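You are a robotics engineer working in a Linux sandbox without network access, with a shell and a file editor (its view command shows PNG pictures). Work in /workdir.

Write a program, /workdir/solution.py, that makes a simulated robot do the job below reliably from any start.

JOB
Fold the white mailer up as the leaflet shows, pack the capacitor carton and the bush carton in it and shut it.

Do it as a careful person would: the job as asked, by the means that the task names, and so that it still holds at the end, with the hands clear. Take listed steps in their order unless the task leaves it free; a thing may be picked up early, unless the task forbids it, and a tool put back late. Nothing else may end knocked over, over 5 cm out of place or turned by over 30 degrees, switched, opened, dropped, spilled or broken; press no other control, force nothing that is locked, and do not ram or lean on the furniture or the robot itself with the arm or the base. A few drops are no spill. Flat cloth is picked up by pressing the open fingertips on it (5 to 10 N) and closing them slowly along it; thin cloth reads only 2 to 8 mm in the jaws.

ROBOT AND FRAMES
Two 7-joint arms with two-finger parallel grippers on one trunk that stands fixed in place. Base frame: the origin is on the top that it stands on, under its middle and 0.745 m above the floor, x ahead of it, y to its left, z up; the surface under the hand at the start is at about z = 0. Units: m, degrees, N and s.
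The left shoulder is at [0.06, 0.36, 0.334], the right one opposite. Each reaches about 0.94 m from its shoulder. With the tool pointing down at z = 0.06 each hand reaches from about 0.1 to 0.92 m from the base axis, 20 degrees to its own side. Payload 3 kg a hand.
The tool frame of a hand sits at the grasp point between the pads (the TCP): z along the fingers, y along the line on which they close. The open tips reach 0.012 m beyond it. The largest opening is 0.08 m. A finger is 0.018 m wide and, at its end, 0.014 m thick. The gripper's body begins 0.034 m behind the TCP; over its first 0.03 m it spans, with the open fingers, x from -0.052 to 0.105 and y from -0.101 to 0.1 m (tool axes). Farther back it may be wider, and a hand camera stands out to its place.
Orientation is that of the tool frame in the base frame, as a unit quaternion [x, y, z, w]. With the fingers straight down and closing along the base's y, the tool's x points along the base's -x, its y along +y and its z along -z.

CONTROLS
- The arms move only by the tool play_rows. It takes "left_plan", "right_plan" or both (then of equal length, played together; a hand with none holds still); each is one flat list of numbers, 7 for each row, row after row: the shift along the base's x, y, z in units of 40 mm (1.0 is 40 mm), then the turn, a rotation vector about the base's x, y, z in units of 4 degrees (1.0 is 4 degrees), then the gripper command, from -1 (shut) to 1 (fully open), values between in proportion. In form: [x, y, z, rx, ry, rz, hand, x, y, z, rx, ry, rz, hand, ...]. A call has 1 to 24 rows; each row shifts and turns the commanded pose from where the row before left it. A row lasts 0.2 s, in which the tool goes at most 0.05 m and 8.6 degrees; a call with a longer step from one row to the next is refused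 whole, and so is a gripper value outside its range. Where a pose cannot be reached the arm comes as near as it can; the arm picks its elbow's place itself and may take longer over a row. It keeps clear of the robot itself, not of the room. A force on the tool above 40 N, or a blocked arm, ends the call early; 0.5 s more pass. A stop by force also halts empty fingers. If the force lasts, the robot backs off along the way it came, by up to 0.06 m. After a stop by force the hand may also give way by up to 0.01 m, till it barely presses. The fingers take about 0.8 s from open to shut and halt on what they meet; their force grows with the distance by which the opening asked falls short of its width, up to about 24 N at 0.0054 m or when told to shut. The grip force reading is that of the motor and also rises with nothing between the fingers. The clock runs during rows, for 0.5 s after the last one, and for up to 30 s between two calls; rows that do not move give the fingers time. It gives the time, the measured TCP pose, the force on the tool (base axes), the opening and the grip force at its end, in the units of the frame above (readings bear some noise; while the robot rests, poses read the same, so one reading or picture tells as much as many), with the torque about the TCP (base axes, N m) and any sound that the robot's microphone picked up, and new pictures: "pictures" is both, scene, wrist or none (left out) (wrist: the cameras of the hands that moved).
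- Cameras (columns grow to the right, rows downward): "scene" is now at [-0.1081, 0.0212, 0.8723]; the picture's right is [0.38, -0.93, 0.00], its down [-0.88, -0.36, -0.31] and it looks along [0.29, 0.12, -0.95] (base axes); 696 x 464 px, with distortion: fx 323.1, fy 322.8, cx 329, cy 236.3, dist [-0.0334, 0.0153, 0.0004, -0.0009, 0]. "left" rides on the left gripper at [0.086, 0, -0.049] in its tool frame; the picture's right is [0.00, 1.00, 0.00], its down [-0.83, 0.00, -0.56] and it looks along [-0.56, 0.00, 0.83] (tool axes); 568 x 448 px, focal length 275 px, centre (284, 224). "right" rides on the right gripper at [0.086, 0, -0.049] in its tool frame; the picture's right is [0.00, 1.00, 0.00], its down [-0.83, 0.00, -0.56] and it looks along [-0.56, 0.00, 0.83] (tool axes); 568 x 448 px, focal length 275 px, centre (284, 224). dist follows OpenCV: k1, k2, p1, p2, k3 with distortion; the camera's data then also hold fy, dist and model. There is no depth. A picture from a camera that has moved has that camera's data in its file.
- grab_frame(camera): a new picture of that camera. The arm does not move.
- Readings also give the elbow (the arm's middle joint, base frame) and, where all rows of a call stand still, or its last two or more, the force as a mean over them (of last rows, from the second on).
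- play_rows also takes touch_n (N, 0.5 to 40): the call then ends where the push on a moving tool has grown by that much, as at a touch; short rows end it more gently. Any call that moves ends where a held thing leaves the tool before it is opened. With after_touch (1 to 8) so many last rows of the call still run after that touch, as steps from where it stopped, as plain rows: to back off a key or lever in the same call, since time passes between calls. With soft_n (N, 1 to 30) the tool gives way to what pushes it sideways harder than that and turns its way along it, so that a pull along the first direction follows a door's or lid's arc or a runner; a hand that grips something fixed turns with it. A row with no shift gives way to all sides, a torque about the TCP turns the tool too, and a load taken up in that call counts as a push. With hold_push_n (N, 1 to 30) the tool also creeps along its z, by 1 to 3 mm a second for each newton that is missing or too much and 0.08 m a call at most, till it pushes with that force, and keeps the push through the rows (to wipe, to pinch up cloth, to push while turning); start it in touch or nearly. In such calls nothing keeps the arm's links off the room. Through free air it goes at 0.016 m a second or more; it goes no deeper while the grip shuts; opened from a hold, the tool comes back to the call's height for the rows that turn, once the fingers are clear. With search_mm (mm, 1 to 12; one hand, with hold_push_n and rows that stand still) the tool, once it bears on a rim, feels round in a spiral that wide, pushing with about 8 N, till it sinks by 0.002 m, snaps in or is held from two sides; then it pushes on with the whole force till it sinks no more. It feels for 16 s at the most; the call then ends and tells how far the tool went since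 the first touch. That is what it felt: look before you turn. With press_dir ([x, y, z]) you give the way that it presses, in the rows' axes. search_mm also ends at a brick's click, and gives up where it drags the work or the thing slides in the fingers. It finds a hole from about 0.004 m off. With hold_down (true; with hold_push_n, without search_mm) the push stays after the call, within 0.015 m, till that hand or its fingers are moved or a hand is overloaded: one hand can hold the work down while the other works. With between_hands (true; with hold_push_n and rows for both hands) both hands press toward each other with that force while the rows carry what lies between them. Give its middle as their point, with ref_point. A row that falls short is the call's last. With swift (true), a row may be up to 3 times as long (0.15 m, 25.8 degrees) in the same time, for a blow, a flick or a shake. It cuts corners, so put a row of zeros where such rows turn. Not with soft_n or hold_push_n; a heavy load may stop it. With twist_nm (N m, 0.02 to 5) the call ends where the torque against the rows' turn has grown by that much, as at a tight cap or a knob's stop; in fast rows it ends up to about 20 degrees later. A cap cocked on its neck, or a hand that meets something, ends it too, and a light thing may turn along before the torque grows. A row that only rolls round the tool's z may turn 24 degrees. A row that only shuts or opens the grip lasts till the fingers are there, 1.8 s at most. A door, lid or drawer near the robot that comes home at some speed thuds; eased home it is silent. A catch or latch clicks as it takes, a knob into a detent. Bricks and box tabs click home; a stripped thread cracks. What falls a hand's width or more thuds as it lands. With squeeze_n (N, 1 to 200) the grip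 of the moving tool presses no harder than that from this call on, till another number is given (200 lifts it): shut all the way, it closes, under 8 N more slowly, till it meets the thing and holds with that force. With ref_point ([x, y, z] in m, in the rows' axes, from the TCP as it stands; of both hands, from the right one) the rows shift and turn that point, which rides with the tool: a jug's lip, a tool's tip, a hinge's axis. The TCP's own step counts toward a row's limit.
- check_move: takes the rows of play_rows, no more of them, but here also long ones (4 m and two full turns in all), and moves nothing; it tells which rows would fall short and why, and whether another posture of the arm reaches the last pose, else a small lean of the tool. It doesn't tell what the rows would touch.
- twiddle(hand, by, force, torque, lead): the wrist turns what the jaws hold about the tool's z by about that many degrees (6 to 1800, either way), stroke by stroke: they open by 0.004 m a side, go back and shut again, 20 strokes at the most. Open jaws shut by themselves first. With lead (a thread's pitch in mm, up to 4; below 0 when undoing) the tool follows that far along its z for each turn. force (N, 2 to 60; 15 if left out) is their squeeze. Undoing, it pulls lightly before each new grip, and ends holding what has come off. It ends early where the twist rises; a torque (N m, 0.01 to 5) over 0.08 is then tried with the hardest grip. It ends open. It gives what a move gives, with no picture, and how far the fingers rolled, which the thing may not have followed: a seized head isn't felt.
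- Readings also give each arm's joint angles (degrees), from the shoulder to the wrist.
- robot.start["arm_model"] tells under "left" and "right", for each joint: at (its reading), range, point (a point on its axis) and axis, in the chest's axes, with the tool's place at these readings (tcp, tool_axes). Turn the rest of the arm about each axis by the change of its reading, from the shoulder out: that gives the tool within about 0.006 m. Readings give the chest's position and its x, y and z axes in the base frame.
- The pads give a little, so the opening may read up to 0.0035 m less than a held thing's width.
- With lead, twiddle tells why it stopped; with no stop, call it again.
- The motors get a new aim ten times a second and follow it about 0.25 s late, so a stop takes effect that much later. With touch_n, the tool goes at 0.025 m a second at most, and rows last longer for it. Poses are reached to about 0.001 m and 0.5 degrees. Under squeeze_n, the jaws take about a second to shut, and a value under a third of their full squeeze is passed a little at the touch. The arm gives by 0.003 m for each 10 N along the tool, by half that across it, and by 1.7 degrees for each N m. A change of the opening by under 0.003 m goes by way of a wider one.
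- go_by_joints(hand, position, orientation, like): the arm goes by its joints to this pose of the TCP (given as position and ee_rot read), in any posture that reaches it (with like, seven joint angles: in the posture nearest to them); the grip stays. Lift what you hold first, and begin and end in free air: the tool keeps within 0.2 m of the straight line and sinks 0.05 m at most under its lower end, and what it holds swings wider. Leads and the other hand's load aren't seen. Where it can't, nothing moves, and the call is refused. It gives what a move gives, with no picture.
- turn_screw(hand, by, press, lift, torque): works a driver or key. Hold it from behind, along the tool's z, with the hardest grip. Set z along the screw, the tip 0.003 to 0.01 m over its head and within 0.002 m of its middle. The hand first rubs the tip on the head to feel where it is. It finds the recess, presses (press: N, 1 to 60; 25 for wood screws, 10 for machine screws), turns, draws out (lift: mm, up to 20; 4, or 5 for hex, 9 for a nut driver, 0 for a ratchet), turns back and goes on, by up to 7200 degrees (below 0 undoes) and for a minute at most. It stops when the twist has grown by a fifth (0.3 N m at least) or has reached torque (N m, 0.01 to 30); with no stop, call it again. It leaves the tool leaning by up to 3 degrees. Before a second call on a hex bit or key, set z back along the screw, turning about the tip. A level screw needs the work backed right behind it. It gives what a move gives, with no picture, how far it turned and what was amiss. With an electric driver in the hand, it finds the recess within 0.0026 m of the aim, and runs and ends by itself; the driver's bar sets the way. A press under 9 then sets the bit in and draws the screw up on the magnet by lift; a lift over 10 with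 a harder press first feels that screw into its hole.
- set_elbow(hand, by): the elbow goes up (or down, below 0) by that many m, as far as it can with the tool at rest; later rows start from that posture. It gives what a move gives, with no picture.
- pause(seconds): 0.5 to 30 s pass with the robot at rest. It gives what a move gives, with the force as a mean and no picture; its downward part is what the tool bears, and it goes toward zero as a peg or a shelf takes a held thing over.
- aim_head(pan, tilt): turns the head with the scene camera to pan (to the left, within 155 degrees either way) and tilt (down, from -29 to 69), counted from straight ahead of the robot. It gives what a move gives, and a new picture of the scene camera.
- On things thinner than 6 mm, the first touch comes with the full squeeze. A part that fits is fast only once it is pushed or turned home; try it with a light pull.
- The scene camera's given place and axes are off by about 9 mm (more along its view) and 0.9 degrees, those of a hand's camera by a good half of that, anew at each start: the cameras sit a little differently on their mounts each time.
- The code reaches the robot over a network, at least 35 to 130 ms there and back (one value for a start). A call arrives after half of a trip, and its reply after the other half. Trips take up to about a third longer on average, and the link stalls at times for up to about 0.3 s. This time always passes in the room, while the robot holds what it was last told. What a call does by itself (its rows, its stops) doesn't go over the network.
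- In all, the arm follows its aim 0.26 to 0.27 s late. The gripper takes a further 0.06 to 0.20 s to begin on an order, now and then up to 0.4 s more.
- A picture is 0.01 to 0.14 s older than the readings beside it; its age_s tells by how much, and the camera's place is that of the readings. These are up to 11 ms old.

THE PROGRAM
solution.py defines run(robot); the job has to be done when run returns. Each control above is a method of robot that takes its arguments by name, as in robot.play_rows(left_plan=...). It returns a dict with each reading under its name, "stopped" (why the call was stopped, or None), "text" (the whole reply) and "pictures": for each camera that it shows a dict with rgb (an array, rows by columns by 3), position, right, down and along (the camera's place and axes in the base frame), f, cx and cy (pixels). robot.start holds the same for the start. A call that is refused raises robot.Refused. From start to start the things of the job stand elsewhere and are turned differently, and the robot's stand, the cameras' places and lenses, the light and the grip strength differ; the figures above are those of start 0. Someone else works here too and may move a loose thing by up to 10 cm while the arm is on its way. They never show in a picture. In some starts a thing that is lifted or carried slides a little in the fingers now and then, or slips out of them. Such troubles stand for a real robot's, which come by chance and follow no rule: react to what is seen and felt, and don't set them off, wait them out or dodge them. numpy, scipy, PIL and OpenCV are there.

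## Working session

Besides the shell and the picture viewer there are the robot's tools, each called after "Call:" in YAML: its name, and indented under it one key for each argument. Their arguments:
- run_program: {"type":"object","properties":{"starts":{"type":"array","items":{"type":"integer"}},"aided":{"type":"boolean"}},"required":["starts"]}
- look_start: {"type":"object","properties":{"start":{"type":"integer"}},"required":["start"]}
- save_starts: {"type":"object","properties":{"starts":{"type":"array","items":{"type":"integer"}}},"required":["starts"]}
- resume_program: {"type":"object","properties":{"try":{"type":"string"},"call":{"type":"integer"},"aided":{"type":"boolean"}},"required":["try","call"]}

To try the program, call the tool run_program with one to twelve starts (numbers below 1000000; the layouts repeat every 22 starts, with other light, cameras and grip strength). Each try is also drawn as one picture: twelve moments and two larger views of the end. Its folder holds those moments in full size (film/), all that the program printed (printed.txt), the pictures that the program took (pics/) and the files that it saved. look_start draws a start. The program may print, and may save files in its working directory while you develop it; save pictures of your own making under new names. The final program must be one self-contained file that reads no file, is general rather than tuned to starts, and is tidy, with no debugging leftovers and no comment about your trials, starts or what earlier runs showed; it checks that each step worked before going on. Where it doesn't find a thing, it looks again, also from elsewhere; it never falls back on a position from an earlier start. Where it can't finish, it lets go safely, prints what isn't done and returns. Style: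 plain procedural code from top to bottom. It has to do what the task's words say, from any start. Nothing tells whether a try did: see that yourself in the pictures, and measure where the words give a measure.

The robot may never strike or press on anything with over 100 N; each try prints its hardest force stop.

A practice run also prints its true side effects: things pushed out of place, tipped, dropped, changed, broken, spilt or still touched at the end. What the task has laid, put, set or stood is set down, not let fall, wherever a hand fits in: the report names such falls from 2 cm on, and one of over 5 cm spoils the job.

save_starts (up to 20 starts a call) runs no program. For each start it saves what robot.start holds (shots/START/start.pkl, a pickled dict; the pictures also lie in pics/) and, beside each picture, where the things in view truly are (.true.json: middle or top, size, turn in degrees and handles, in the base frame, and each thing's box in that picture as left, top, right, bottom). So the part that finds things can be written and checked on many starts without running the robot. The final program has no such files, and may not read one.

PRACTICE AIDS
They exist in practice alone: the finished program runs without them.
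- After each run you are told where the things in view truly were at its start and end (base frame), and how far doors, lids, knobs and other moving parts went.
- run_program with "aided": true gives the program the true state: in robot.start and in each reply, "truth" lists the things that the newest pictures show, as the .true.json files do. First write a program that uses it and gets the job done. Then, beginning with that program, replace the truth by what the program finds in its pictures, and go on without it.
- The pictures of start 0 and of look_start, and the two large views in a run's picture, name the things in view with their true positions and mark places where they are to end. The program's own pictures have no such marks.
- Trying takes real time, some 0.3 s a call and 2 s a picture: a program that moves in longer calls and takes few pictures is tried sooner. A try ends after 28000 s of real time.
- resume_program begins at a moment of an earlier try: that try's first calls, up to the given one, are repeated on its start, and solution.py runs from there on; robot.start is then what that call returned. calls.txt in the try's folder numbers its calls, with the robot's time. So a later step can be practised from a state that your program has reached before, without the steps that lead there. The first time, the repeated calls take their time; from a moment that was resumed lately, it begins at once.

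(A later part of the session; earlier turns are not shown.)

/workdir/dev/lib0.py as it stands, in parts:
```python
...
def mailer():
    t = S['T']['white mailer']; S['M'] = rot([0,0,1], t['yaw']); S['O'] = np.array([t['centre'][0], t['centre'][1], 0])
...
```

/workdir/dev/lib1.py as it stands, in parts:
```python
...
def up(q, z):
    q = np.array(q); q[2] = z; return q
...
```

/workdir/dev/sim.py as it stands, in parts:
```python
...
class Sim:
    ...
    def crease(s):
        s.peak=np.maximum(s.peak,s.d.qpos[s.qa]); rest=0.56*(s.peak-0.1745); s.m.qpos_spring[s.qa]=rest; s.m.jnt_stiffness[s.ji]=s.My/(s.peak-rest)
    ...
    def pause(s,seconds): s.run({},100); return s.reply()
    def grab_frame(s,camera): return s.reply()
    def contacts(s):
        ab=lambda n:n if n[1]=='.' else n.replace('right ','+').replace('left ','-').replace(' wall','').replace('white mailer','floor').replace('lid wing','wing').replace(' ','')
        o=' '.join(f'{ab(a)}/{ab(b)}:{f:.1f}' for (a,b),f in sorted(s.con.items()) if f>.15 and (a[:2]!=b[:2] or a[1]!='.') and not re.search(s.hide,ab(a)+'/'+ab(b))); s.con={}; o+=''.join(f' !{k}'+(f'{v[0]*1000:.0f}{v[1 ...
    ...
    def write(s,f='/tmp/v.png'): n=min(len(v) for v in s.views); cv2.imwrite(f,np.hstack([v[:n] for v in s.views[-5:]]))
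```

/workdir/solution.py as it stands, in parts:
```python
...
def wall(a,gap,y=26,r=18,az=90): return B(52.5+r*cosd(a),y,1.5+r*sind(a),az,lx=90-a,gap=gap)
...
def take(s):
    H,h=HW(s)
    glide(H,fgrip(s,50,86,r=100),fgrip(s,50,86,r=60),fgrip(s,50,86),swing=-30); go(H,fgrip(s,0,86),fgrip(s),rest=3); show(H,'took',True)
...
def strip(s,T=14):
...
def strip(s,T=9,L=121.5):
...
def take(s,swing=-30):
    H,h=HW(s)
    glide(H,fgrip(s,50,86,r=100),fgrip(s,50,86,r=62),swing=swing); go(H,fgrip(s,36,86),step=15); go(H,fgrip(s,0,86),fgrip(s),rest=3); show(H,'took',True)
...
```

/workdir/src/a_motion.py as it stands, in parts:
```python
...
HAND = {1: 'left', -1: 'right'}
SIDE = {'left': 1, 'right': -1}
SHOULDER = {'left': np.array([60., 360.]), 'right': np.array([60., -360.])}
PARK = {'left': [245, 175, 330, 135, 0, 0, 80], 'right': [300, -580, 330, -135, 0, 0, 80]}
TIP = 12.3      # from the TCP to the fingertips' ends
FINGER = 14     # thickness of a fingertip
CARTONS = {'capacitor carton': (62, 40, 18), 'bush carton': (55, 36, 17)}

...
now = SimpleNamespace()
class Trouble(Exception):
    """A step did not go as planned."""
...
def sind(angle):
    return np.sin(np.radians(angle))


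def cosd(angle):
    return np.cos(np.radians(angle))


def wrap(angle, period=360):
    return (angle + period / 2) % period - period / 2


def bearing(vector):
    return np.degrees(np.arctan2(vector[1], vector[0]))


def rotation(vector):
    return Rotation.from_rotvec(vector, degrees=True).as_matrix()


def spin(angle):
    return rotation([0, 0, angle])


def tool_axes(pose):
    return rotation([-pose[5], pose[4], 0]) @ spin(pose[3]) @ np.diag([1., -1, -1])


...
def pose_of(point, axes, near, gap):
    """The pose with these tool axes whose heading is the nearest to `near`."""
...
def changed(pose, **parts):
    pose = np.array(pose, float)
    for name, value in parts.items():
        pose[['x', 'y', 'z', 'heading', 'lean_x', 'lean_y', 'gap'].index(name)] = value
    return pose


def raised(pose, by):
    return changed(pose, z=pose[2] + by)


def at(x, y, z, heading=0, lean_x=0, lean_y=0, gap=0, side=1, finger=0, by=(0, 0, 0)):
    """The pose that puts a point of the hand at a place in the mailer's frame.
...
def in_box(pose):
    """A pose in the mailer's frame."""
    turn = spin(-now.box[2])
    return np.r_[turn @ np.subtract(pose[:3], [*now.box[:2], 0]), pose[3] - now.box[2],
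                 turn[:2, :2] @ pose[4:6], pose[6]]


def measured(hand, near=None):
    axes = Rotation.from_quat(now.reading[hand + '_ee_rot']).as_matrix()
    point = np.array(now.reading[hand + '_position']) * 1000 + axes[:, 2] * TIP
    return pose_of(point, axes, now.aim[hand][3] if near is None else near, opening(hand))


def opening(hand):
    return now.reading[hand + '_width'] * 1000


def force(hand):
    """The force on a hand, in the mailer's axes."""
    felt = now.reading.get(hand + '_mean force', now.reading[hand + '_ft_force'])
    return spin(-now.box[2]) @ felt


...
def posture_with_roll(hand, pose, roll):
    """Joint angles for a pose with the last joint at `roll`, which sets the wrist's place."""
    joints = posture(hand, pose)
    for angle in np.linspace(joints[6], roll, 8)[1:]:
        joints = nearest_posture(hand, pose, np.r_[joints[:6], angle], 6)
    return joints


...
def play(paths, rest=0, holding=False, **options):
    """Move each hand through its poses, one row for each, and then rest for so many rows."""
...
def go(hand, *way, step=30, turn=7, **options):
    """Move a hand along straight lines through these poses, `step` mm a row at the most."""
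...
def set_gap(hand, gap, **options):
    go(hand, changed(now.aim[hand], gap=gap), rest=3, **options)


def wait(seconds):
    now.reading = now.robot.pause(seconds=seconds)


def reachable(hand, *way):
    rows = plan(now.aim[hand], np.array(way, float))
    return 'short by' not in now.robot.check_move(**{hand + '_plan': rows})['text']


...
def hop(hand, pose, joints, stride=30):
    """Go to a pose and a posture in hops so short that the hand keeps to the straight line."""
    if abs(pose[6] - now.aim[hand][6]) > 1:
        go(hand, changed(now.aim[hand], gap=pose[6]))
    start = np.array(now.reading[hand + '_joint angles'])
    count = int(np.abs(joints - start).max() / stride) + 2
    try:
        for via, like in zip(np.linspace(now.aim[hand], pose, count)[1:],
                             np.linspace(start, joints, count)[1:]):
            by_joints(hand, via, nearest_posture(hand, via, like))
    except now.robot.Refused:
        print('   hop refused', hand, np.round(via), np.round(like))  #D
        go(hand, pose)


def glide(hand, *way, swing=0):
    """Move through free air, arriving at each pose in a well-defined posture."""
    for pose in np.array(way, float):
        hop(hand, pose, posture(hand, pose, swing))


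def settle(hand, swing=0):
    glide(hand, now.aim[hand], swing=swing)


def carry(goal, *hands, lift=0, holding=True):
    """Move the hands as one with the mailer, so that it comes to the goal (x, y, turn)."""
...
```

```bash
cd /workdir/src; cat > c_steps.py <<'E'


# ---------------------------------------------------------------- holding and letting go

def check(condition, complaint):
    if not condition:
        raise Trouble(complaint)


def clamp(hand):
    """Shut the jaws and make sure that they hold one layer of card."""
    set_gap(hand, 0, squeeze_n=200)
    check(1.2 < opening(hand) < 5.5, f'the {hand} hand did not get hold of the card')


def rise(hand):
    """Lift a hand clear of the mailer and take it to where it watches from."""
    pose = now.aim[hand]
    if pose[2] < 140:
        go(hand, changed(pose, z=max(pose[2], 75)))
        glide(hand, changed(pose, z=150))
    glide(hand, WATCH[hand])


def front_grip(side, high, gap=0, above=0):
    """The pose in which the other hand holds the front wall while this side is worked on."""
    angle, y, height, lean = (84, -42, 45, 0) if high else (86, -66, 24, -5)
    height = above or height
    return at(52.5 + height * cosd(angle), y, 1.5 + height * sind(angle), -90, 90 - angle, lean,
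              gap, side)


def hold(side, station, high=False):
    """Have the front wall in the hand opposite this side, and the mailer at the station."""
    hand, grip = HAND[-side], partial(front_grip, side, high)
    if now.holder != (side, high):
        let_go()
        look(hand)
        glide(hand, grip(50, 130) + np.r_[spin(now.box[2]) @ [25, 0, 0], 0, 0, 0, 0],
              grip(50, 68), swing=-30)
        go(hand, grip(36 if high else 48), step=5, touch_n=12)
        clamp(hand)
        now.holder = side, high
    carry(station, hand)
    show(hand, 'held')  #D


def let_go():
    if now.holder:
        side, high = now.holder
        now.holder = None
        set_gap(HAND[-side], 36)
        go(HAND[-side], front_grip(side, high, 36, 72))
        glide(HAND[-side], at(90, -60, 150, -70, gap=36, side=side), WATCH[HAND[-side]])


def retreat():
    """Let go of everything and lift both hands clear, the working hand first."""
    hands = sorted(SIDE, key=lambda hand: -now.aim[hand][2])
    now.holder = None
    for hand in hands * 2:
        try:
            if now.aim[hand][2] < 225:
                set_gap(hand, min(80, opening(hand) + 20))
                rise(hand)
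        except Trouble as trouble:
            print(f'While drawing back the {hand} hand: {trouble}')


# ---------------------------------------------------------------- getting ready

def park():
    """Take both hands to where they hide nothing and look down on the table beside the robot."""
    glide('right', changed(now.aim['right'], z=330), PARK['right'])
    if now.aim['left'][1] < 100:
        glide('left', [330, -20, 300, 120, 0, 0, 80])
    glide('left', PARK['left'])


def slot_grip(side, facing, z, gap):
    """The pose with the edges of both fingertips in the two slots of one side."""
    pose = at(0, 81 * side, z, 90 * facing, 0, -35 * facing, gap, by=(-9, 0, 0))
    return changed(pose, heading=wrap(pose[3] - 80) + 80)


def way_to_work_place():
    """Places that take the flat blank to where it is folded, without sweeping farther ahead."""
    x, _, turn = now.box
    corners = np.vstack([panel.corners for panel in PANELS.values()])
    ahead = lambda angle: (corners @ spin(angle)[0, :2]).max()
    limit = max(385, x + ahead(turn))
    return [np.array([min(np.clip(x, 192, 215), limit - ahead(angle)), -112, angle])
            for angle in np.linspace(turn, 0, int(abs(turn) / 15) + 2)]


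def best_slot_grip(way):
    """The grip that takes the blank the farthest along its way, and how many places that is."""
    start, best = now.box, (0, None)
    for side, facing in ((1, 1), (-1, 1), (1, -1), (-1, -1)):
        poses = [slot_grip(side, facing, 90, 41), slot_grip(side, facing, 0, 41)]
        held = in_box(poses[-1])
        for now.box in way:
            poses.append(at(*held))
        now.box = start
        for count in range(len(way), best[0], -1):
            part = poses[:count + 2]
            wrists = [pose[0] - 220 * tool_axes(pose)[0, 2] for pose in part]
            if max(wrists) < 425 and reachable('left', *part):
                best = count, (side, facing)
                break
    return best


def nudge_blank():
    """Turn the blank by pushing at the edge of its tuck flap, to bring its slots within reach."""
    way = np.sign(now.box[2])
    edge = partial(at, -228, -94 * way, lean_x=4)
    heading = wrap(now.box[2] - 130, 180) + 130
    glide('left', changed(edge(60), heading=heading))
    go('left', changed(edge(7), heading=heading))
    go('left', changed(edge(.8), heading=heading), step=1.5)
    carry(now.box - [0, 0, 40 * way], 'left', holding=False)


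def place_blank():
    """Slide the flat blank, held by the web between two slots, to where it is folded."""
    for _ in range(5):
        look('left', np.r_[now.box[:2] + [80, 30], 130, 45, 0, 0, 80])
        now.box[2] = wrap(now.box[2] - 70) + 70
        way = way_to_work_place()
        if np.all(np.abs(way[-1] - now.box) < [6, 8, 3]):
            return
        count, grip = best_slot_grip(way)
        print('   slot', grip, count, len(way))  #D
        if grip:
            go('left', slot_grip(*grip, 90, 41))
            look('left', now.aim['left'], still=True)
            go('left', slot_grip(*grip, 7, 41), step=20)
            go('left', slot_grip(*grip, -.5, 41), step=1.5, rest=1)
            set_gap('left', 0, squeeze_n=200)
            show('left', 'slot')  #D
            check(27 < opening('left') < 36, 'the fingertips missed the slots')
            go('left', raised(now.aim['left'], .8))
            for place in way[:count]:
                carry(place, 'left')
            set_gap('left', 41)
        else:
            nudge_blank()
        go('left', raised(now.aim['left'], 8), step=3)
        go('left', raised(now.aim['left'], 70))
    raise Trouble('the blank does not come to its place')


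# ---------------------------------------------------------------- front and back wall

def press_down(pose):
    """Pin the blank to the table with the right hand's fingertips."""
    go('right', changed(pose, z=9))
    go('right', changed(pose, z=-4.5), step=1.2, rest=2)
    show('right', 'press')  #D
    check(force('right')[2] > 8, 'the right hand does not bear on the blank')


def pin_floor():
    """Bring the right hand down on the back of the floor."""
    look('left')
    glide('left', PARK['left'])
    glide('right', [330, -90, 170, -180, 0, 0, 80])
    go('right', [250, -100, 100, -180, 0, 0, 80], at(-38, 28, 50, -180, 4, gap=80))
    press_down(at(-38, 28, 0, -180, 4, gap=80))
    glide('left', [320, 20, 220, 30, 0, 0, 80])
    look('left', at(130, 28, 130), still=True)


def raise_front():
    """Lift the front wall by its edge, then bend it far over so that it stays up."""
    def on_edge(angle, radius, z=.7):
        return at(52.5 + radius * cosd(angle), 28, z + radius * sind(angle), 0, angle / 9, -4,
                  by=(-9, 0, 0))

    def on_face(angle, off):
        return at(52.5 + 48 * cosd(angle) + off * sind(angle), 28,
                  1.5 + 48 * sind(angle) - off * cosd(angle), 0,
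                  np.interp(angle, [50, 100, 130], [0, 30, 42]), by=(-9, 0, 0))

    if now.fold['front'] < 15:
        place_blank()
    pin_floor()
    if now.fold['front'] < 25:
        go('left', on_edge(0, 62.5, 70), on_edge(0, 62.5, 7))
        go('left', on_edge(0, 62.5, 1.2), step=1.2, rest=1)
        go('left', on_edge(0, 52.5, 1.2), step=1.2, rest=1)
        show('left', 'push')  #D
        go('left', *[on_edge(angle, 52.5) for angle in range(5, 71, 5)])
        show('left', 'lifted')  #D
        go('left', on_edge(70, 73.5), step=5)
    go('left', at(125, 28, 60), at(120, 28, 20))
    go('left', on_face(45, 9.5), on_face(60, 7.5), on_face(75, 6.5), on_face(90, 5.5),
       on_face(105, 2.5), on_face(120, 2.5), on_face(130, 2.5), step=7)
    show('left', 'over')  #D
    wait(25)
    go('left', on_face(105, 2.5), on_face(80, 6.5), at(120, 28, 70, 0, 10), step=10)
    look('left', at(130, 28, 130), {'front': 73})
    check(now.fold['front'] > 60, 'the front wall does not stay up')


def crease_back():
    """Pin the back wall and tip the floor up, so that the lid then stands off the table."""
    def on_wall(angle, radius, above=0):
        return at(-52.5 + radius * cosd(angle), 20, 1.7 + radius * sind(angle) + above, 0,
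                  np.interp(angle, [10, 47], [0, 24]), -4, by=(-9, 0, 0))

    if now.aim['right'][2] > 0:
        pin_floor()
    go('right', raised(now.aim['right'], 14), step=4)
    press_down(at(-66, 20, 0, -180, 4, gap=80))
    look('left', at(130, 28, 130), still=True)
    go('left', on_wall(0, 130, 20), on_wall(0, 125, 4))
    go('left', on_wall(0, 110), step=4)
    go('left', on_wall(0, 102), step=1.2, rest=1)
    show('left', 'push')  #D
    go('left', *[on_wall(angle, np.interp(angle, [20, 47], [102, 105]))
                 for angle in np.linspace(2.5, 47, 19)], rest=1)
    show('left', 'tipped')  #D
    go('left', on_wall(35, 106), on_wall(22, 106), on_wall(18, 116), step=10)
    go('left', changed(now.aim['left'], z=140), [290, 80, 170, 20, 0, 0, 80])
    glide('left', WATCH['left'])
    # The right hand slides forward over the floor, which lays it flat, and pushes the mailer on.
    go('right', changed(now.aim['right'], z=5.5), step=3)
    go('right', at(30, 0, 5.5, -180, gap=80), step=10)
    go('right', at(42.5, 0, 5.5, -180, gap=80), step=3)
    carry([294, -106, 0], 'right', holding=False)
    go('right', at(20, 0, 5.5, -180, gap=80), at(10, -126, 14, -160, gap=80))
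    settle('right', -60)
    look('left', expected={'back': 15})
    check(now.fold['back'] > 8, 'the lid still lies flat')


def wing_grip(angle, gap=0):
    """The pose that holds the lid by its left wing, with the back wall at this angle."""
    pose = at(-52.5, 114, 138.5, 90, 0, 20, gap, finger=-1, by=(0, 0, -22))
    hinge, turn = at(-52.5, 0, 1.5)[:3], rotation(spin(now.box[2]) @ [0, angle - 90, 0])
    return pose_of(hinge + turn @ (pose[:3] - hinge), turn @ tool_axes(pose), pose[3], gap)


def raise_back():
    """Swing the lid up by its wing, grip it, and bend the back wall far over with it."""
    def on_wing(angle, heading, lean_x, lean_y, y=125.5, depth=14, off=0):
        radius = 133 + (125.5 - y) * .35
        return at(-52.5 - radius * cosd(angle), y, 1.5 + radius * sind(angle), heading, lean_x,
                  lean_y, 80, finger=-1, by=(0, off, -depth))

    if now.aim['right'][2] > 20:
        look('left')
        glide('right', at(28, -124, 90, -160, gap=80), at(10, -126, 14, -160, gap=80), swing=-60)
    press_down(at(28, -124, 0, -160, -3.8, -1.4, 80))
    look('left', still=True)
    glide('left', at(-104, 106, 150, 15, gap=80))
    go('left', on_wing(14, 12, -4, 18.5, depth=-30, off=15),
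       on_wing(14, 12, -4, 18.5, depth=18, off=10))
    go('left', on_wing(14, 16, -4, 18.5, depth=18, off=1), on_wing(23, 20, -4, 19, depth=15),
       on_wing(32, 25, -4.5, 19, depth=12), on_wing(34, 45, -5, 19), on_wing(36, 68, -5, 19),
       on_wing(40, 68, -6, 19, 105), step=10)
    go('left', *[on_wing(*row) for row in np.vstack([
        np.linspace([40, 68, -6, 20, 105, 14], [75, 85, -6, 20, 108, 18], 8),
        np.linspace([79, 86, -4, 20, 109, 19], [92, 90, 2, 20, 114, 22], 4)])], step=14, rest=1)
    go('left', *[wing_grip(92, gap) for gap in range(70, -1, -10)])
    show('left', 'wing')  #D
    clamp('left')

    go('right', changed(now.aim['right'], z=12), step=5)
    go('right', at(30, -128, 20, -160, gap=80))
    settle('right', -15)
    go('right', at(34, -130, 45, -165, gap=80), at(40, -135, 72, -170, gap=80),
       at(55, -160, 100, -175, gap=80), [375, -320, 170, -180, 0, 0, 80])

    # Lifted, the floor hangs from the back wall; set down on its front edge, it folds the crease.
    carry([224, -112, -8], 'left', lift=70)
    settle('left', 40)
    go('left', raised(wing_grip(105), 55), raised(wing_grip(115), 35), raised(wing_grip(125), 15),
       wing_grip(135), step=12, holding=True)
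    show('left', 'over')  #D
    wait(25)
    go('left', wing_grip(120), wing_grip(105), wing_grip(94), step=15, holding=True)
    carry([248, -80, 0], 'left')
    set_gap('left', 80)
    go('left', at(-45, 142, 120, 90, gap=80), at(30, 150, 150, 70, gap=80))
    glide('right', WATCH['right'])
    look('left', expected={'back': 75})
    check(now.fold['back'] > 60, 'the back wall does not stay up')


# ---------------------------------------------------------------- ears and side walls

SIDE_STATION = {1: [248, -76, 0], -1: [225, 12, 12]}


def fold_ears(side):
    """Bend both ears of a side far in, so that they stay nearly square."""
    hand = HAND[side]
    pad = partial(at, side=side, finger=-1)
    back = partial(at, side=side, finger=1, by=(0, FINGER, 0))
    hold(side, SIDE_STATION[side])
    go(HAND[-side], changed(now.aim[HAND[-side]], z=front_grip(side, False)[2] - 1.5))
    look(hand)

    glide(hand, back(74, 117, 80, 15, -4, 0, 80), back(74, 117, 30, 15, -4, 0, 80))
    go(hand, back(51, 119, 27, 10, -2, 0, 80),
       *[back(x, y, 27, gap=80) for x, y in ((28, 105), (18, 81), (22, 61), (33, 56))],
       step=10, rest=1)
    show(hand, 'front ear')  #D
    go(hand, *[back(18, y, z, gap=80) for y, z in ((65, 27), (93, 27), (118, 50), (123, 80))])

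    # The outer finger reaches under the wing and fetches the back ear forward ...
    glide(hand, pad(-50, 150, 75, 60, 10, 10, 80), pad(-82, 146, 27, 60, 12, 20, 80),
          pad(-82, 120, 27, 60, 12, 20, 80), swing=-10)
    go(hand, pad(-66, 121, 27, 60, 12, 20, 80), pad(-45, 121, 27, 45, 14, 14, 80),
       pad(-27, 108, 27, 25, 14, 12, 60), pad(-21, 88, 27, 5, 12, 12, 36), step=10, rest=1)
    show(hand, 'back ear 1')  #D
    go(hand, pad(-17, 100, 27, 5, 12, 10, 36), pad(-14, 116, 32, 5, 12, 8, 36),
       pad(-14, 125, 64, 5, 12, 4, 36), pad(-22, 152, 64, 8, 16, 0, 6), step=15)
    # ... and the back of the inner finger pushes it on toward the back wall.
    glide(hand, back(-26, 134, 28, 8, 16, 0, 6), swing=10)
    go(hand, back(-24, 116, 28, 8, 16, 0, 12), back(-14, 100, 28, 8, 16, 0, 40),
       back(-12, 84, 28, 8, 16, 0, 70), back(-14, 66, 28, 8, 20, 0, 80),
       back(-22, 55, 28, 8, 20, 0, 80), back(-32, 49, 28, 8, 22, 0, 80), step=8, rest=1)
    show(hand, 'back ear 2')  #D
    go(hand, back(-22, 60, 28, 8, 20, 0, 80), back(-16, 76, 28, 8, 16, 0, 70),
       back(-14, 100, 28, 8, 14, 0, 50), back(-5, 120, 70, 8, 8, 0, 30), step=15)
    glide(hand, at(30, 150, 150, 20, gap=30, side=side))
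    ears = [('front ear', side), ('back ear', side)]
    look(hand, expected=dict.fromkeys(ears, 80))
    check(min(now.fold[ear] for ear in ears) > 65, 'an ear does not stay in')


def raise_side(side):
    """Curl the inner wall up by its edge, grip it, and pull the outer wall up with it."""
    def edge(y, z, gap=80, heading=-9, x=30):
        return at(x, y, z, heading, 1, 4.5, gap, side, finger=-1, by=(9, 0, 0))

    def gripped(angle, lean, gap=0):
        return at(27, 91 - angle / 30 + 59.5 * cosd(angle) + 48 * sind(lean),
                  1.5 + 59.5 * sind(angle) + 47 * cosd(lean), 0, 0, lean, gap, side)

    hand = HAND[side]
    hold(side, SIDE_STATION[side])
    look(hand)
    glide(hand, edge(220, 110), edge(220, 50), swing=-15)
    go(hand, edge(220, 6))
    go(hand, edge(220, -.5), step=1.2, rest=1)
    go(hand, edge(211, .3), step=1.5)
    show(hand, 'edge')  #D
    arc = [edge(88 + (123 - angle / 8) * cosd(angle), .6 + (123 - angle / 8) * sind(angle))
           for angle in [0] * 6 + [.5, *range(1, 10), *range(10, 25, 2)]]
    play({hand: arc}, hold_push_n=5.5, press_dir=(spin(now.box[2]) @ [0, -side, 0]).tolist())
    now.aim[hand][:6] = measured(hand)[:6]
    show(hand, 'arc')  #D
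    go(hand, edge(188, 54, 66, -6, 33), edge(174, 55, 50, -3, 36), edge(162, 53, 38, 0, 36),
       *[edge(155, 51, gap, 0, 36) for gap in (30, 20, 10, 0)], step=5)
    show(hand, 'curl')  #D
    clamp(hand)
    go(hand, *[gripped(angle, max(6 - .6 * angle, -14)) for angle in range(6, 61, 6)],
       gripped(70, -12), gripped(86, -8), rest=10, holding=True)
    show(hand, 'pulled')  #D
    go(hand, gripped(70, -6), gripped(60, 0), gripped(48, 4))
    set_gap(hand, 30)
    go(hand, changed(now.aim[hand], z=130))
    look(hand, expected={('outer', side): 40, ('top', side): 32, ('inner', side): 8})
    check(now.fold['outer', side] > 25, 'the side wall does not stay up')


def roll_side(side):
    """Roll the inner wall over the ears and pinch it home till its tabs catch in the slots."""
    def push(y, z, gap=36, x=-2, lean=0):
        return at(x, y, z, 0, 0, lean, gap, side, finger=1, by=(0, FINGER, 0))

    hand, holder = HAND[side], HAND[-side]
    hold(side, SIDE_STATION[side])
    look(hand)
    glide(hand, push(175, 130, 4, 30, -6), push(175, 78, 4, 30, -6), swing=-15)
    go(hand, push(150, 80, 8, 23, -5), push(120, 92, 20, 12, -3), push(95, 100, 30, 3, -1),
       push(75, 100), push(62, 94, 44), step=10)
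    show(hand, 'rolled')  #D
    propped = now.fold['back'] < 80 and ('inner', -side) not in now.latched
    if propped:     # the foot of the robot's post stands the back wall upright, ear and all
        go(holder, changed(now.aim[holder], lean_y=0))
        carry([175, -20, 0], holder, hand)
        carry([108, -15, 0], holder, hand)
    go(hand, push(50, 76, 52), push(45, 60, 54), push(44, 50, 54), step=5, touch_n=20)
    show(hand, 'astride')  #D
    go(hand, push(42, 44, 38), push(41, 24), step=6, rest=1)
    go(hand, *[push(77 - gap, 22, gap) for gap in (31, 26, 21, 16)], rest=2)
    go(hand, push(61, 16, 16), step=2, rest=1)
    show(hand, 'near')  #D
    go(hand, push(66, 16, 11), rest=3)
    go(hand, push(71, 16, 0), rest=3, squeeze_n=200)
    show(hand, 'pinched')  #D
    thickness = opening(hand)
    go(hand, push(53, 20), rest=3)
    go(hand, push(53, 85))
    if propped:
        carry([235, -30, 0], holder, hand)
    glide(hand, at(30, 110, 150, 20, gap=36, side=side))
    look(hand, expected={('outer', side): 90, ('top', side): 78, ('inner', side): 101,
                         ('front ear', side): 89, ('back ear', side): 89, 'back': 83})
    check(5 < thickness < 13 and now.fold['inner', side] > 85, 'the tabs did not catch')
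    now.latched.add(('inner', side))


# ---------------------------------------------------------------- cartons

PACK_STATION = [240, -55, -50]
SPOTS = {1: [(175, 195), (190, 265), (140, 205), (225, 180)],
         -1: [(290, -610), (220, -670), (345, -555)]}


def carton_grip(place, heading, lean, gap, above=0):
    """The pose that holds a carton lying at this place, or stands back from it by so much."""
    way = np.array([cosd(heading), sind(heading)])
    return np.r_[place[:2] + above * sind(lean) * way, 8 + above, heading, lean * way, gap]


def approach(place, gap=80):
    """Take the right hand to where it looks at this place and can work its way down from."""
    if place[1] > 0:
        if now.aim['left'][0] < 400:
            glide('left', [430, 260, 330, 90, 0, 0, 80])
        if now.aim['right'][1] < 100:
            glide('right', [350, 110, 230, -50, 0, 0, gap])
        glide('right', [max(place[0] + 25, 200), place[1] - 35, 150, -50, 0, 0, gap])
    else:
        way = place[:2] - SHOULDER['right']
        spot = SHOULDER['right'] + way * max(1, 325 / np.linalg.norm(way))
        if now.aim['right'][1] > -330 > spot[1]:
            glide('right', [390, -340, 200, -110, 0, 0, gap])
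        glide('right', [*spot, 150, bearing(way) - 90, 0, 0, gap])


def carton_grips(name):
    """Ways to take a carton, as (heading, lean, width), with the plainest first."""
    carton, grips = now.cartons[name], []
    others = [other for key, other in now.cartons.items() if key != name]
    for quarter in range(4):
        heading = now.aim['right'][3] + wrap(carton.place[2] + 90 * quarter - now.aim['right'][3])
        width = carton.size[1 - quarter % 2]
        fingers = [carton.place[:2] + way * (width / 2 + 18) * spin(heading)[:2, 1]
                   for way in (1, -1)]
        blocked = any(np.all(np.abs((finger - other.place[:2]) @ spin(other.place[2])[:2, :2])
                             < np.array(other.size[:2]) / 2 + 12)
                      for finger in fingers for other in others)
        cost = 100 * blocked + 8 * (quarter % 2) + abs(heading - now.aim['right'][3]) / 30
        grips += [(cost + abs(lean), heading, lean, width) for lean in (0, 12, -15, 22, 30, -30)]
    return [grip[1:] for grip in sorted(grips)]


def choose_grip(name):
    """Look at a carton from close by and find a grip on it that the right arm can reach."""
    find_carton(name)
    for heading, lean, width in carton_grips(name):
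        grip = partial(carton_grip, now.cartons[name].place, heading, lean, 80)
        if reachable('right', grip(60), grip(0)):
            return heading, lean, width
    raise Trouble(f'the {name} is out of reach')


def pick_up(name, heading, lean, width):
    gap = min(80, width + 24)
    before = now.cartons[name].place
    go('right', carton_grip(before, heading, lean, gap, 60))
    check(spot_carton(name, 'right'), f'the {name} is no longer there')
    place = now.cartons[name].place
    check(np.linalg.norm((place - before)[:2]) < 20, f'the {name} has been moved')
    heading += wrap(place[2] - heading, 90)
    go('right', carton_grip(place, heading, lean, gap, now.cartons[name].size[2] + 2))
    go('right', carton_grip(place, heading, lean, gap), step=5, touch_n=8)
    set_gap('right', 0, squeeze_n=14)
    show('right', f'gripped {heading:.0f} {lean}')  #D
    check(abs(opening('right') - width) < 5, f'the {name} is not in the jaws')
    go('right', raised(now.aim['right'], 30), holding=True)


def set_aside(name, width):
    """Set the held carton down on a free spot where it is out of the way and easy to take."""
    pose = now.aim['right']
    others = [other.place[:2] for key, other in now.cartons.items() if key != name]
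    room = lambda spot: min([85] + [np.linalg.norm(other - spot) for other in others])
    spot = np.array(max(SPOTS[1 if pose[1] > 0 else -1], key=room))
    lean = pose[4] * cosd(pose[3]) + pose[5] * sind(pose[3])
    easy = bearing(spot - SHOULDER['right']) - 120 + 90 * (width > now.cartons[name].size[1])
    heading = pose[3] + np.clip(wrap(easy - pose[3], 180), -45, 45)
    grip = partial(carton_grip, spot, heading, lean)
    go('right', raised(grip(0), 30), raised(grip(0), 6), step=15, holding=True)
    go('right', raised(grip(0), 1), step=2)
    set_gap('right', min(80, width + 16))
    go('right', grip(min(80, width + 16), 70))
    now.cartons[name].place[:2] = spot


def ready_carton(name):
    """Have a carton lie clear of the mailer where an upright hand can take it by its width."""
    for _ in range(4):
        heading, lean, width = choose_grip(name)
        carton = now.cartons[name]
        in_the_way = not now.latched and -420 < carton.place[1] < 172
        if lean == 0 and width == carton.size[1] and not in_the_way:
            return heading, lean, width
        pick_up(name, heading, lean, width)
        set_aside(name, width)
    raise Trouble(f'the {name} cannot be laid ready')


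def clear_table():
    """Move the cartons that lie in the way, or that the standing lid would put out of reach."""
    names = [name for name in CARTONS if now.cartons[name].place[1] > -420]
    for name in sorted(names, key=lambda name: -now.cartons[name].place[0]):
        ready_carton(name)
    if names:
        glide('right', [330, 60, 230, -50, 0, 0, 80], WATCH['right'], [390, -340, 300, -110, 0, 0, 80])
        park()


def packed(name):
    """Whether a carton was last seen lying inside the mailer."""
    carton = now.cartons[name]
    x, y = spin(-now.box[2])[:2, :2] @ (carton.place[:2] - now.box[:2])
    return abs(x) < 40 and abs(y) < 66 and carton.size[2] < 50


def pack(name):
    """Set a carton down on the mailer's floor, beside the other one."""
    def lower(x, y, z, gap=0):
        pose = at(x, y, z, gap=gap)
        hop('right', pose, posture_with_roll('right', pose, -55))
        check(gap or opening('right') > 10, f'the {name} has slipped out of the fingers')

    if now.holder or np.any(np.abs(now.box - PACK_STATION) > [20, 20, 12]):
        hold(-1, PACK_STATION, high=True)
        let_go()
    look('right')
    if spot_carton(name, 'right') and packed(name):
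        return
    pick_up(name, *ready_carton(name))
    if now.aim['right'][1] > 0:
        go('right', changed(now.aim['right'], z=90), holding=True)
        glide('right', at(-120, 195, 120), at(-10, 190, 120), at(25, 110, 115))
    else:
        go('right', changed(now.aim['right'], z=70), holding=True)
        glide('right', [375, -450, 90, -110, 0, 0, 0], [350, -220, 100, -60, 0, 0, 0])
    beside = [in_box(np.r_[now.cartons[other].place, 0, 0, 0, 0])[1]
              for other in CARTONS if other != name and packed(other)]
    y = -27 * np.sign(beside[0]) if beside else -27
    for x, z in ((20, 100), (6, 75), (6, 45), (6, 18)):
        lower(x, y, z)
    show('right', 'in')  #D
    gap = opening('right') + 10
    set_gap('right', gap, squeeze_n=200)
    for x, z in ((6, 45), (6, 75), (30, 110)):
        lower(x, y, z, gap)
    now.cartons[name].place = np.r_[at(6, y, 0)[:2], now.box[2]]
    set_gap('right', 80)
    check(spot_carton(name, 'right') and packed(name), f'the {name} does not lie in the mailer')


# ---------------------------------------------------------------- the lid

def fold_wing(side):
    """Bend a wing of the lid flat against the lid, so that it stays turned in."""
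    hand = HAND[side]
    outer, inner = partial(at, side=side, finger=-1), partial(at, side=side, finger=1)
    glide(hand, WATCH[hand])
    hold(side, [235, -20 - 45 * side, 0], high=True)
    look(hand)
    glide(hand, at(0, 150, 190, 70, 10, 0, 80, side), outer(-84, 118, 160, 85, 14, 0, 80),
          outer(-88, 118, 118, 85, 14, 0, 80))
    go(hand, outer(-52, 116, 118, 88, 16, 3, 80), outer(-36, 108, 118, 82, 20, 5, 80),
       outer(-26, 96, 118, 72, 22, 8, 60), outer(-22, 85, 118, 62, 22, 10, 50), step=10, rest=1)
    show(hand, 'wing 90')  #D
    go(hand, outer(-22, 108, 118, 55, 26, 8, 50), outer(8, 125, 130, 30, 30, 8, 50),
       outer(8, 138, 130, 5, 30, 8, 0), rest=3)
    go(hand, inner(-46, 140, 112, 0, 32, 8, 0))
    go(hand, inner(-44, 118, 112, 0, 33, 8, 0), inner(-30, 90, 112, -5, 33, 10, 30),
       inner(-32, 70, 112, -5, 33, 13, 60), inner(-42, 54, 112, -5, 33, 15, 80),
       inner(-52, 48, 112, -5, 33, 15, 80), step=8, rest=1)
    show(hand, 'wing 170')  #D
    wait(3)
    go(hand, inner(-38, 56, 112, -5, 33, 15, 80), inner(-20, 80, 112, -5, 33, 10, 80),
       inner(-12, 100, 112, 0, 25, 5, 80), at(30, 150, 150, 10, 10, 0, 80, side), step=10)
    look(hand, expected={('wing', side): 99})
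    carry([235, -30, 0], HAND[-side])
    check(now.fold['wing', side] > 85, 'the wing does not stay in')


def fold_tuck():
    """Grip the tuck flap and bend it forward, then push its edge down farther."""
    def gripped(angle, x, gap=0, length=18):
        return at(x + length * sind(angle), 40, 160.5 + length * cosd(angle), 90 + angle / 11,
                  angle, 10, gap)

    def on_edge(angle, ahead, above):
        lid = -6 - angle / 15
        return at(-58.7 + 101 * sind(lid) + 50.5 * sind(lid + angle) + ahead, 40,
                  60.2 + 101 * cosd(lid) + 50.5 * cosd(lid + angle) + above, 90,
                  np.interp(angle, [75, 110], [0, 15]), 0, 80, by=(0, 42, -46))

    hold(1, [250, -30, 0], high=True)
    look('left')
    if now.fold['tuck'] < 15:
        glide('left', gripped(0, -68, 80, 70))
        go('left', gripped(0, -68, 80), step=12)
        go('left', gripped(-3, -64, 20), gripped(-3, -60))
        clamp('left')
        go('left', gripped(20, -62), gripped(45, -66), turn=4, rest=1)
        show('left', 'bent')  #D
        go('left', gripped(18, -60))
        set_gap('left', 80)
        go('left', gripped(0, -55, 80, 70))
        now.fold['tuck'] = 20
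        glide('left', WATCH['left'])
    let_go()
    look('left')
    glide('left', on_edge(22, 15, 70))
    go('left', on_edge(22, 3, 8), step=15)
    go('left', *[on_edge(angle, 1, 0) for angle in np.linspace(25, 112, 12)], step=6, rest=1)
    show('left', 'pushed')  #D
    go('left', on_edge(70, 20, 5), on_edge(45, 25, 85))
    look('left', expected={'tuck': 55})
    check(now.fold['tuck'] > 30, 'the tuck flap does not stay bent')


def shut():
    """Crease the lid, back the mailer against the post's foot and steer the tuck flap in."""
    def rear(x, z, lean_x=18, lean_y=0):
        return at(x, 0, z, -45, lean_x, lean_y, 80, finger=-1, by=(-9, 0, 0))

    def flat(x, z, lean_x=12, lean_y=-15):
        return at(x, -55, z, -45, lean_x, lean_y, 80, finger=1, by=(9, 0, 0))

    def on_lid(angle, radius, lean=20):
        return rear(-65 + radius * sind(angle), 64 + radius * cosd(angle), lean)

    hold(1, [170, 0, 0], high=True)
    let_go()
    glide('left', PARK['left'])
    look('right')
    glide('right', rear(60, 215, 15))
    go('right', rear(-68, 215, 15))
    go('right', rear(-64, 176, 15), on_lid(10, 104, 15), on_lid(30, 106), step=7, rest=1)
    show('right', 'lid 30')  #D
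    go('right', on_lid(50, 109), on_lid(70, 112, 22), on_lid(86, 116, 25), step=7)
    show('right', 'creased')  #D
    wait(10)
    go('right', on_lid(65, 120), on_lid(45, 125), rear(42, 175), step=10)
    look('right', expected={'lid': 39, 'tuck': 58, 'back': 90})
    glide('right', rear(42, 175))
    go('right', rear(45, 125), rear(47, 106), step=5, rest=1)
    show('right', 'on')  #D
    carry([107, 0, 0], 'right', holding=False)
    show('right', 'foot')  #D
    go('right', rear(42, 92), rear(41, 80), rear(43, 70, 20, -4), step=4, rest=1)
    show('right', 'tucked')  #D
    go('right', flat(2, 72, 16, -12), flat(12, 68), flat(25, 61), step=3, turn=2)
    show('right', 'pressed')  #D
    wait(20)
    go('right', flat(25, 100), at(120, -40, 150, -45, gap=80))
    look('right', expected={'lid': 90, 'tuck': 89, 'back': 90})
    check(now.fold['lid'] + now.fold['back'] > 172, 'the lid does not stay shut')


# ---------------------------------------------------------------- the job

def begin(robot):
    now.robot, now.arms = robot, robot.start['arm_model']
    now.reading = robot.pause(seconds=.5)
    now.aim = {}
    for hand, side in SIDE.items():
        joints = now.reading[hand + '_joint angles']
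        now.aim[hand] = measured(hand, side * (180 - joints[0] - joints[2] + joints[4] + joints[6]))
    now.box = np.zeros(3)
    now.fold = dict.fromkeys(PANELS, 0.)
    now.mounts = {camera: np.zeros(6) for camera in ('scene', *SIDE)}
    now.cartons, now.latched, now.holder = {}, set(), None


def survey():
    park()
    find_mailer()
    for name in CARTONS:
        search_carton(name)


STEPS = [
    ('finding the things', survey),
    ('clearing the table', clear_table),
    ('measuring the left camera', calibrate, 'left'),
    ('placing the blank', place_blank),
    ('measuring the right camera', calibrate, 'right'),
    ('raising the front wall', raise_front),
    ('creasing the back wall', crease_back),
    ('raising the back wall', raise_back),
    ('folding the left ears', fold_ears, 1),
    ('raising the left wall', raise_side, 1),
    ('rolling the left wall in', roll_side, 1),
    ('folding the right ears', fold_ears, -1),
    ('raising the right wall', raise_side, -1),
    ('rolling the right wall in', roll_side, -1),
    *[(f'packing the {name}', pack, name) for name in CARTONS],
    ('folding the right wing', fold_wing, -1),
    ('folding the left wing', fold_wing, 1),
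    ('folding the tuck flap', fold_tuck),
    ('shutting the lid', shut),
]


def run(robot):
    begin(robot)
    for number, (title, step, *arguments) in enumerate(STEPS):
        for _ in range(TRIES):
            try:
                debug_step(number, title)  #D
                step(*arguments)
                break
            except Trouble as trouble:
                print(f'While {title}: {trouble}')
                debug_trouble()  #D
                retreat()
        else:
            print('Not done: ' + ', '.join(step[0] for step in STEPS[number:]))
            return
    print('The mailer is folded, packed and shut.')
E
python3 - <<'E'
p='/workdir/src/a_motion.py'; s=open(p).read()
s=s.replace("TIP = 12.3 ","WATCH = {'left': [285, 70, 230, 70, 0, 0, 80], 'right': [310, -160, 230, -55, 0, 0, 80]}\nTRIES = 3\nTIP = 12.3 ")
open(p,'w').write(s)
E
cat > b_model.py <<'E'


# ---------------------------------------------------------------- the mailer's shape

def make_panels():
    """Each panel of the flat blank: what it hangs on, its hinge, and its corners (x, y)."""
    def panel(parent, hinge, axis, corners, side=1):
        return SimpleNamespace(parent=parent, hinge=np.array([hinge[0], side * hinge[1], 1.5]),
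                               axis=np.array([side * axis[0], axis[1], 0]),
                               corners=np.array(corners, float) * [1, side])

    def both(half):
        return half + [(x, -y) for x, y in half[::-1]]

    def across(half):
        return half + [(-x, y) for x, y in half[::-1]]

    panels = {
        'floor': panel(None, (0, 0), (0, 0), both([(52.5, 88), (-52.5, 88)])),
        'front': panel('floor', (52.5, 0), (0, -1), both([(52.5, 85), (111, 85)])),
        'back': panel('floor', (-52.5, 0), (0, 1), both([(-52.5, 85), (-111.5, 85)])),
        'lid': panel('back', (-111.5, 0), (0, 1), both([(-111.5, 77), (-212.5, 77)])),
        'tuck': panel('lid', (-212.5, 0), (0, 1),
                      both([(-212.5, 72), (-241, 72), (-252, 69), (-260, 61), (-263, 50)])),
    }
    ear = [(55.5, 85), (55.5, 129), (59, 132.5), (93, 132.5), (107.5, 108), (109, 85)]
    wing = [(-113.5, 77), (-117.5, 90), (-129, 105), (-141, 115), (-156, 125.5), (-187, 125.5),
            (-204, 77)]
    for side in (1, -1):
        flap = partial(panel, axis=(1, 0), side=side)
        panels['front ear', side] = flap('front', (0, 85), corners=ear)
        panels['back ear', side] = flap('back', (0, 85), corners=[(-x, y) for x, y in ear])
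        panels['wing', side] = flap('lid', (0, 77), corners=wing)
        panels['outer', side] = flap('floor', (0, 88), corners=across([(53.6, 88), (53.6, 147.5)]))
        panels['top', side] = flap(('outer', side), (0, 147.5),
                                   corners=across([(50, 147.5), (50, 154)]))
        panels['inner', side] = flap(('top', side), (0, 154), corners=across(
            [(49.5, 154), (47, 209.5), (36.5, 209.5), (36.5, 212.5), (18.5, 212.5), (18.5, 209.5)]))
    return panels


PANELS = make_panels()
E
cat > d_truth.py <<'E'


def snap(camera, tag=''):
    r = now.robot.grab_frame(camera=camera); take_truth(r); save_view(r, camera, tag); return r
def from_truth():
    now.box = true_box()
    for k, v in true_folds().items(): now.fold[k] = v
def look(hand, pose=None, expected=None, still=False):
    pose = np.array(WATCH[hand] if pose is None else pose, float)
    if np.abs(pose - now.aim[hand]).max() > 1: glide(hand, pose)
    now.fold.update(expected or {})
    before = now.box.copy(); snap(hand, expected); from_truth()
    check(not still or np.linalg.norm(now.box[:2] - before[:2]) < 15, 'the mailer has been moved')
def find_mailer(): snap('scene'); from_truth()
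def calibrate(hand):
    side = SIDE[hand]
    if hand == 'right': glide('left', PARK['left']); glide('right', [390, -340, 300, -110, 0, 0, 80])
    for x, y, heading in ((100, 0, 90), (100, 0, 0), (80, 120, 20)):
        look(hand, [*(now.box[:2] + [x, y]), 170, side * heading, 0, 0, 80])
    if hand == 'right': glide('right', [375, -290, 250, -140, 0, 0, 80])
def spot_carton(name, camera):
    snap(camera, name); t = D.T.get(name)
    if not t: return False
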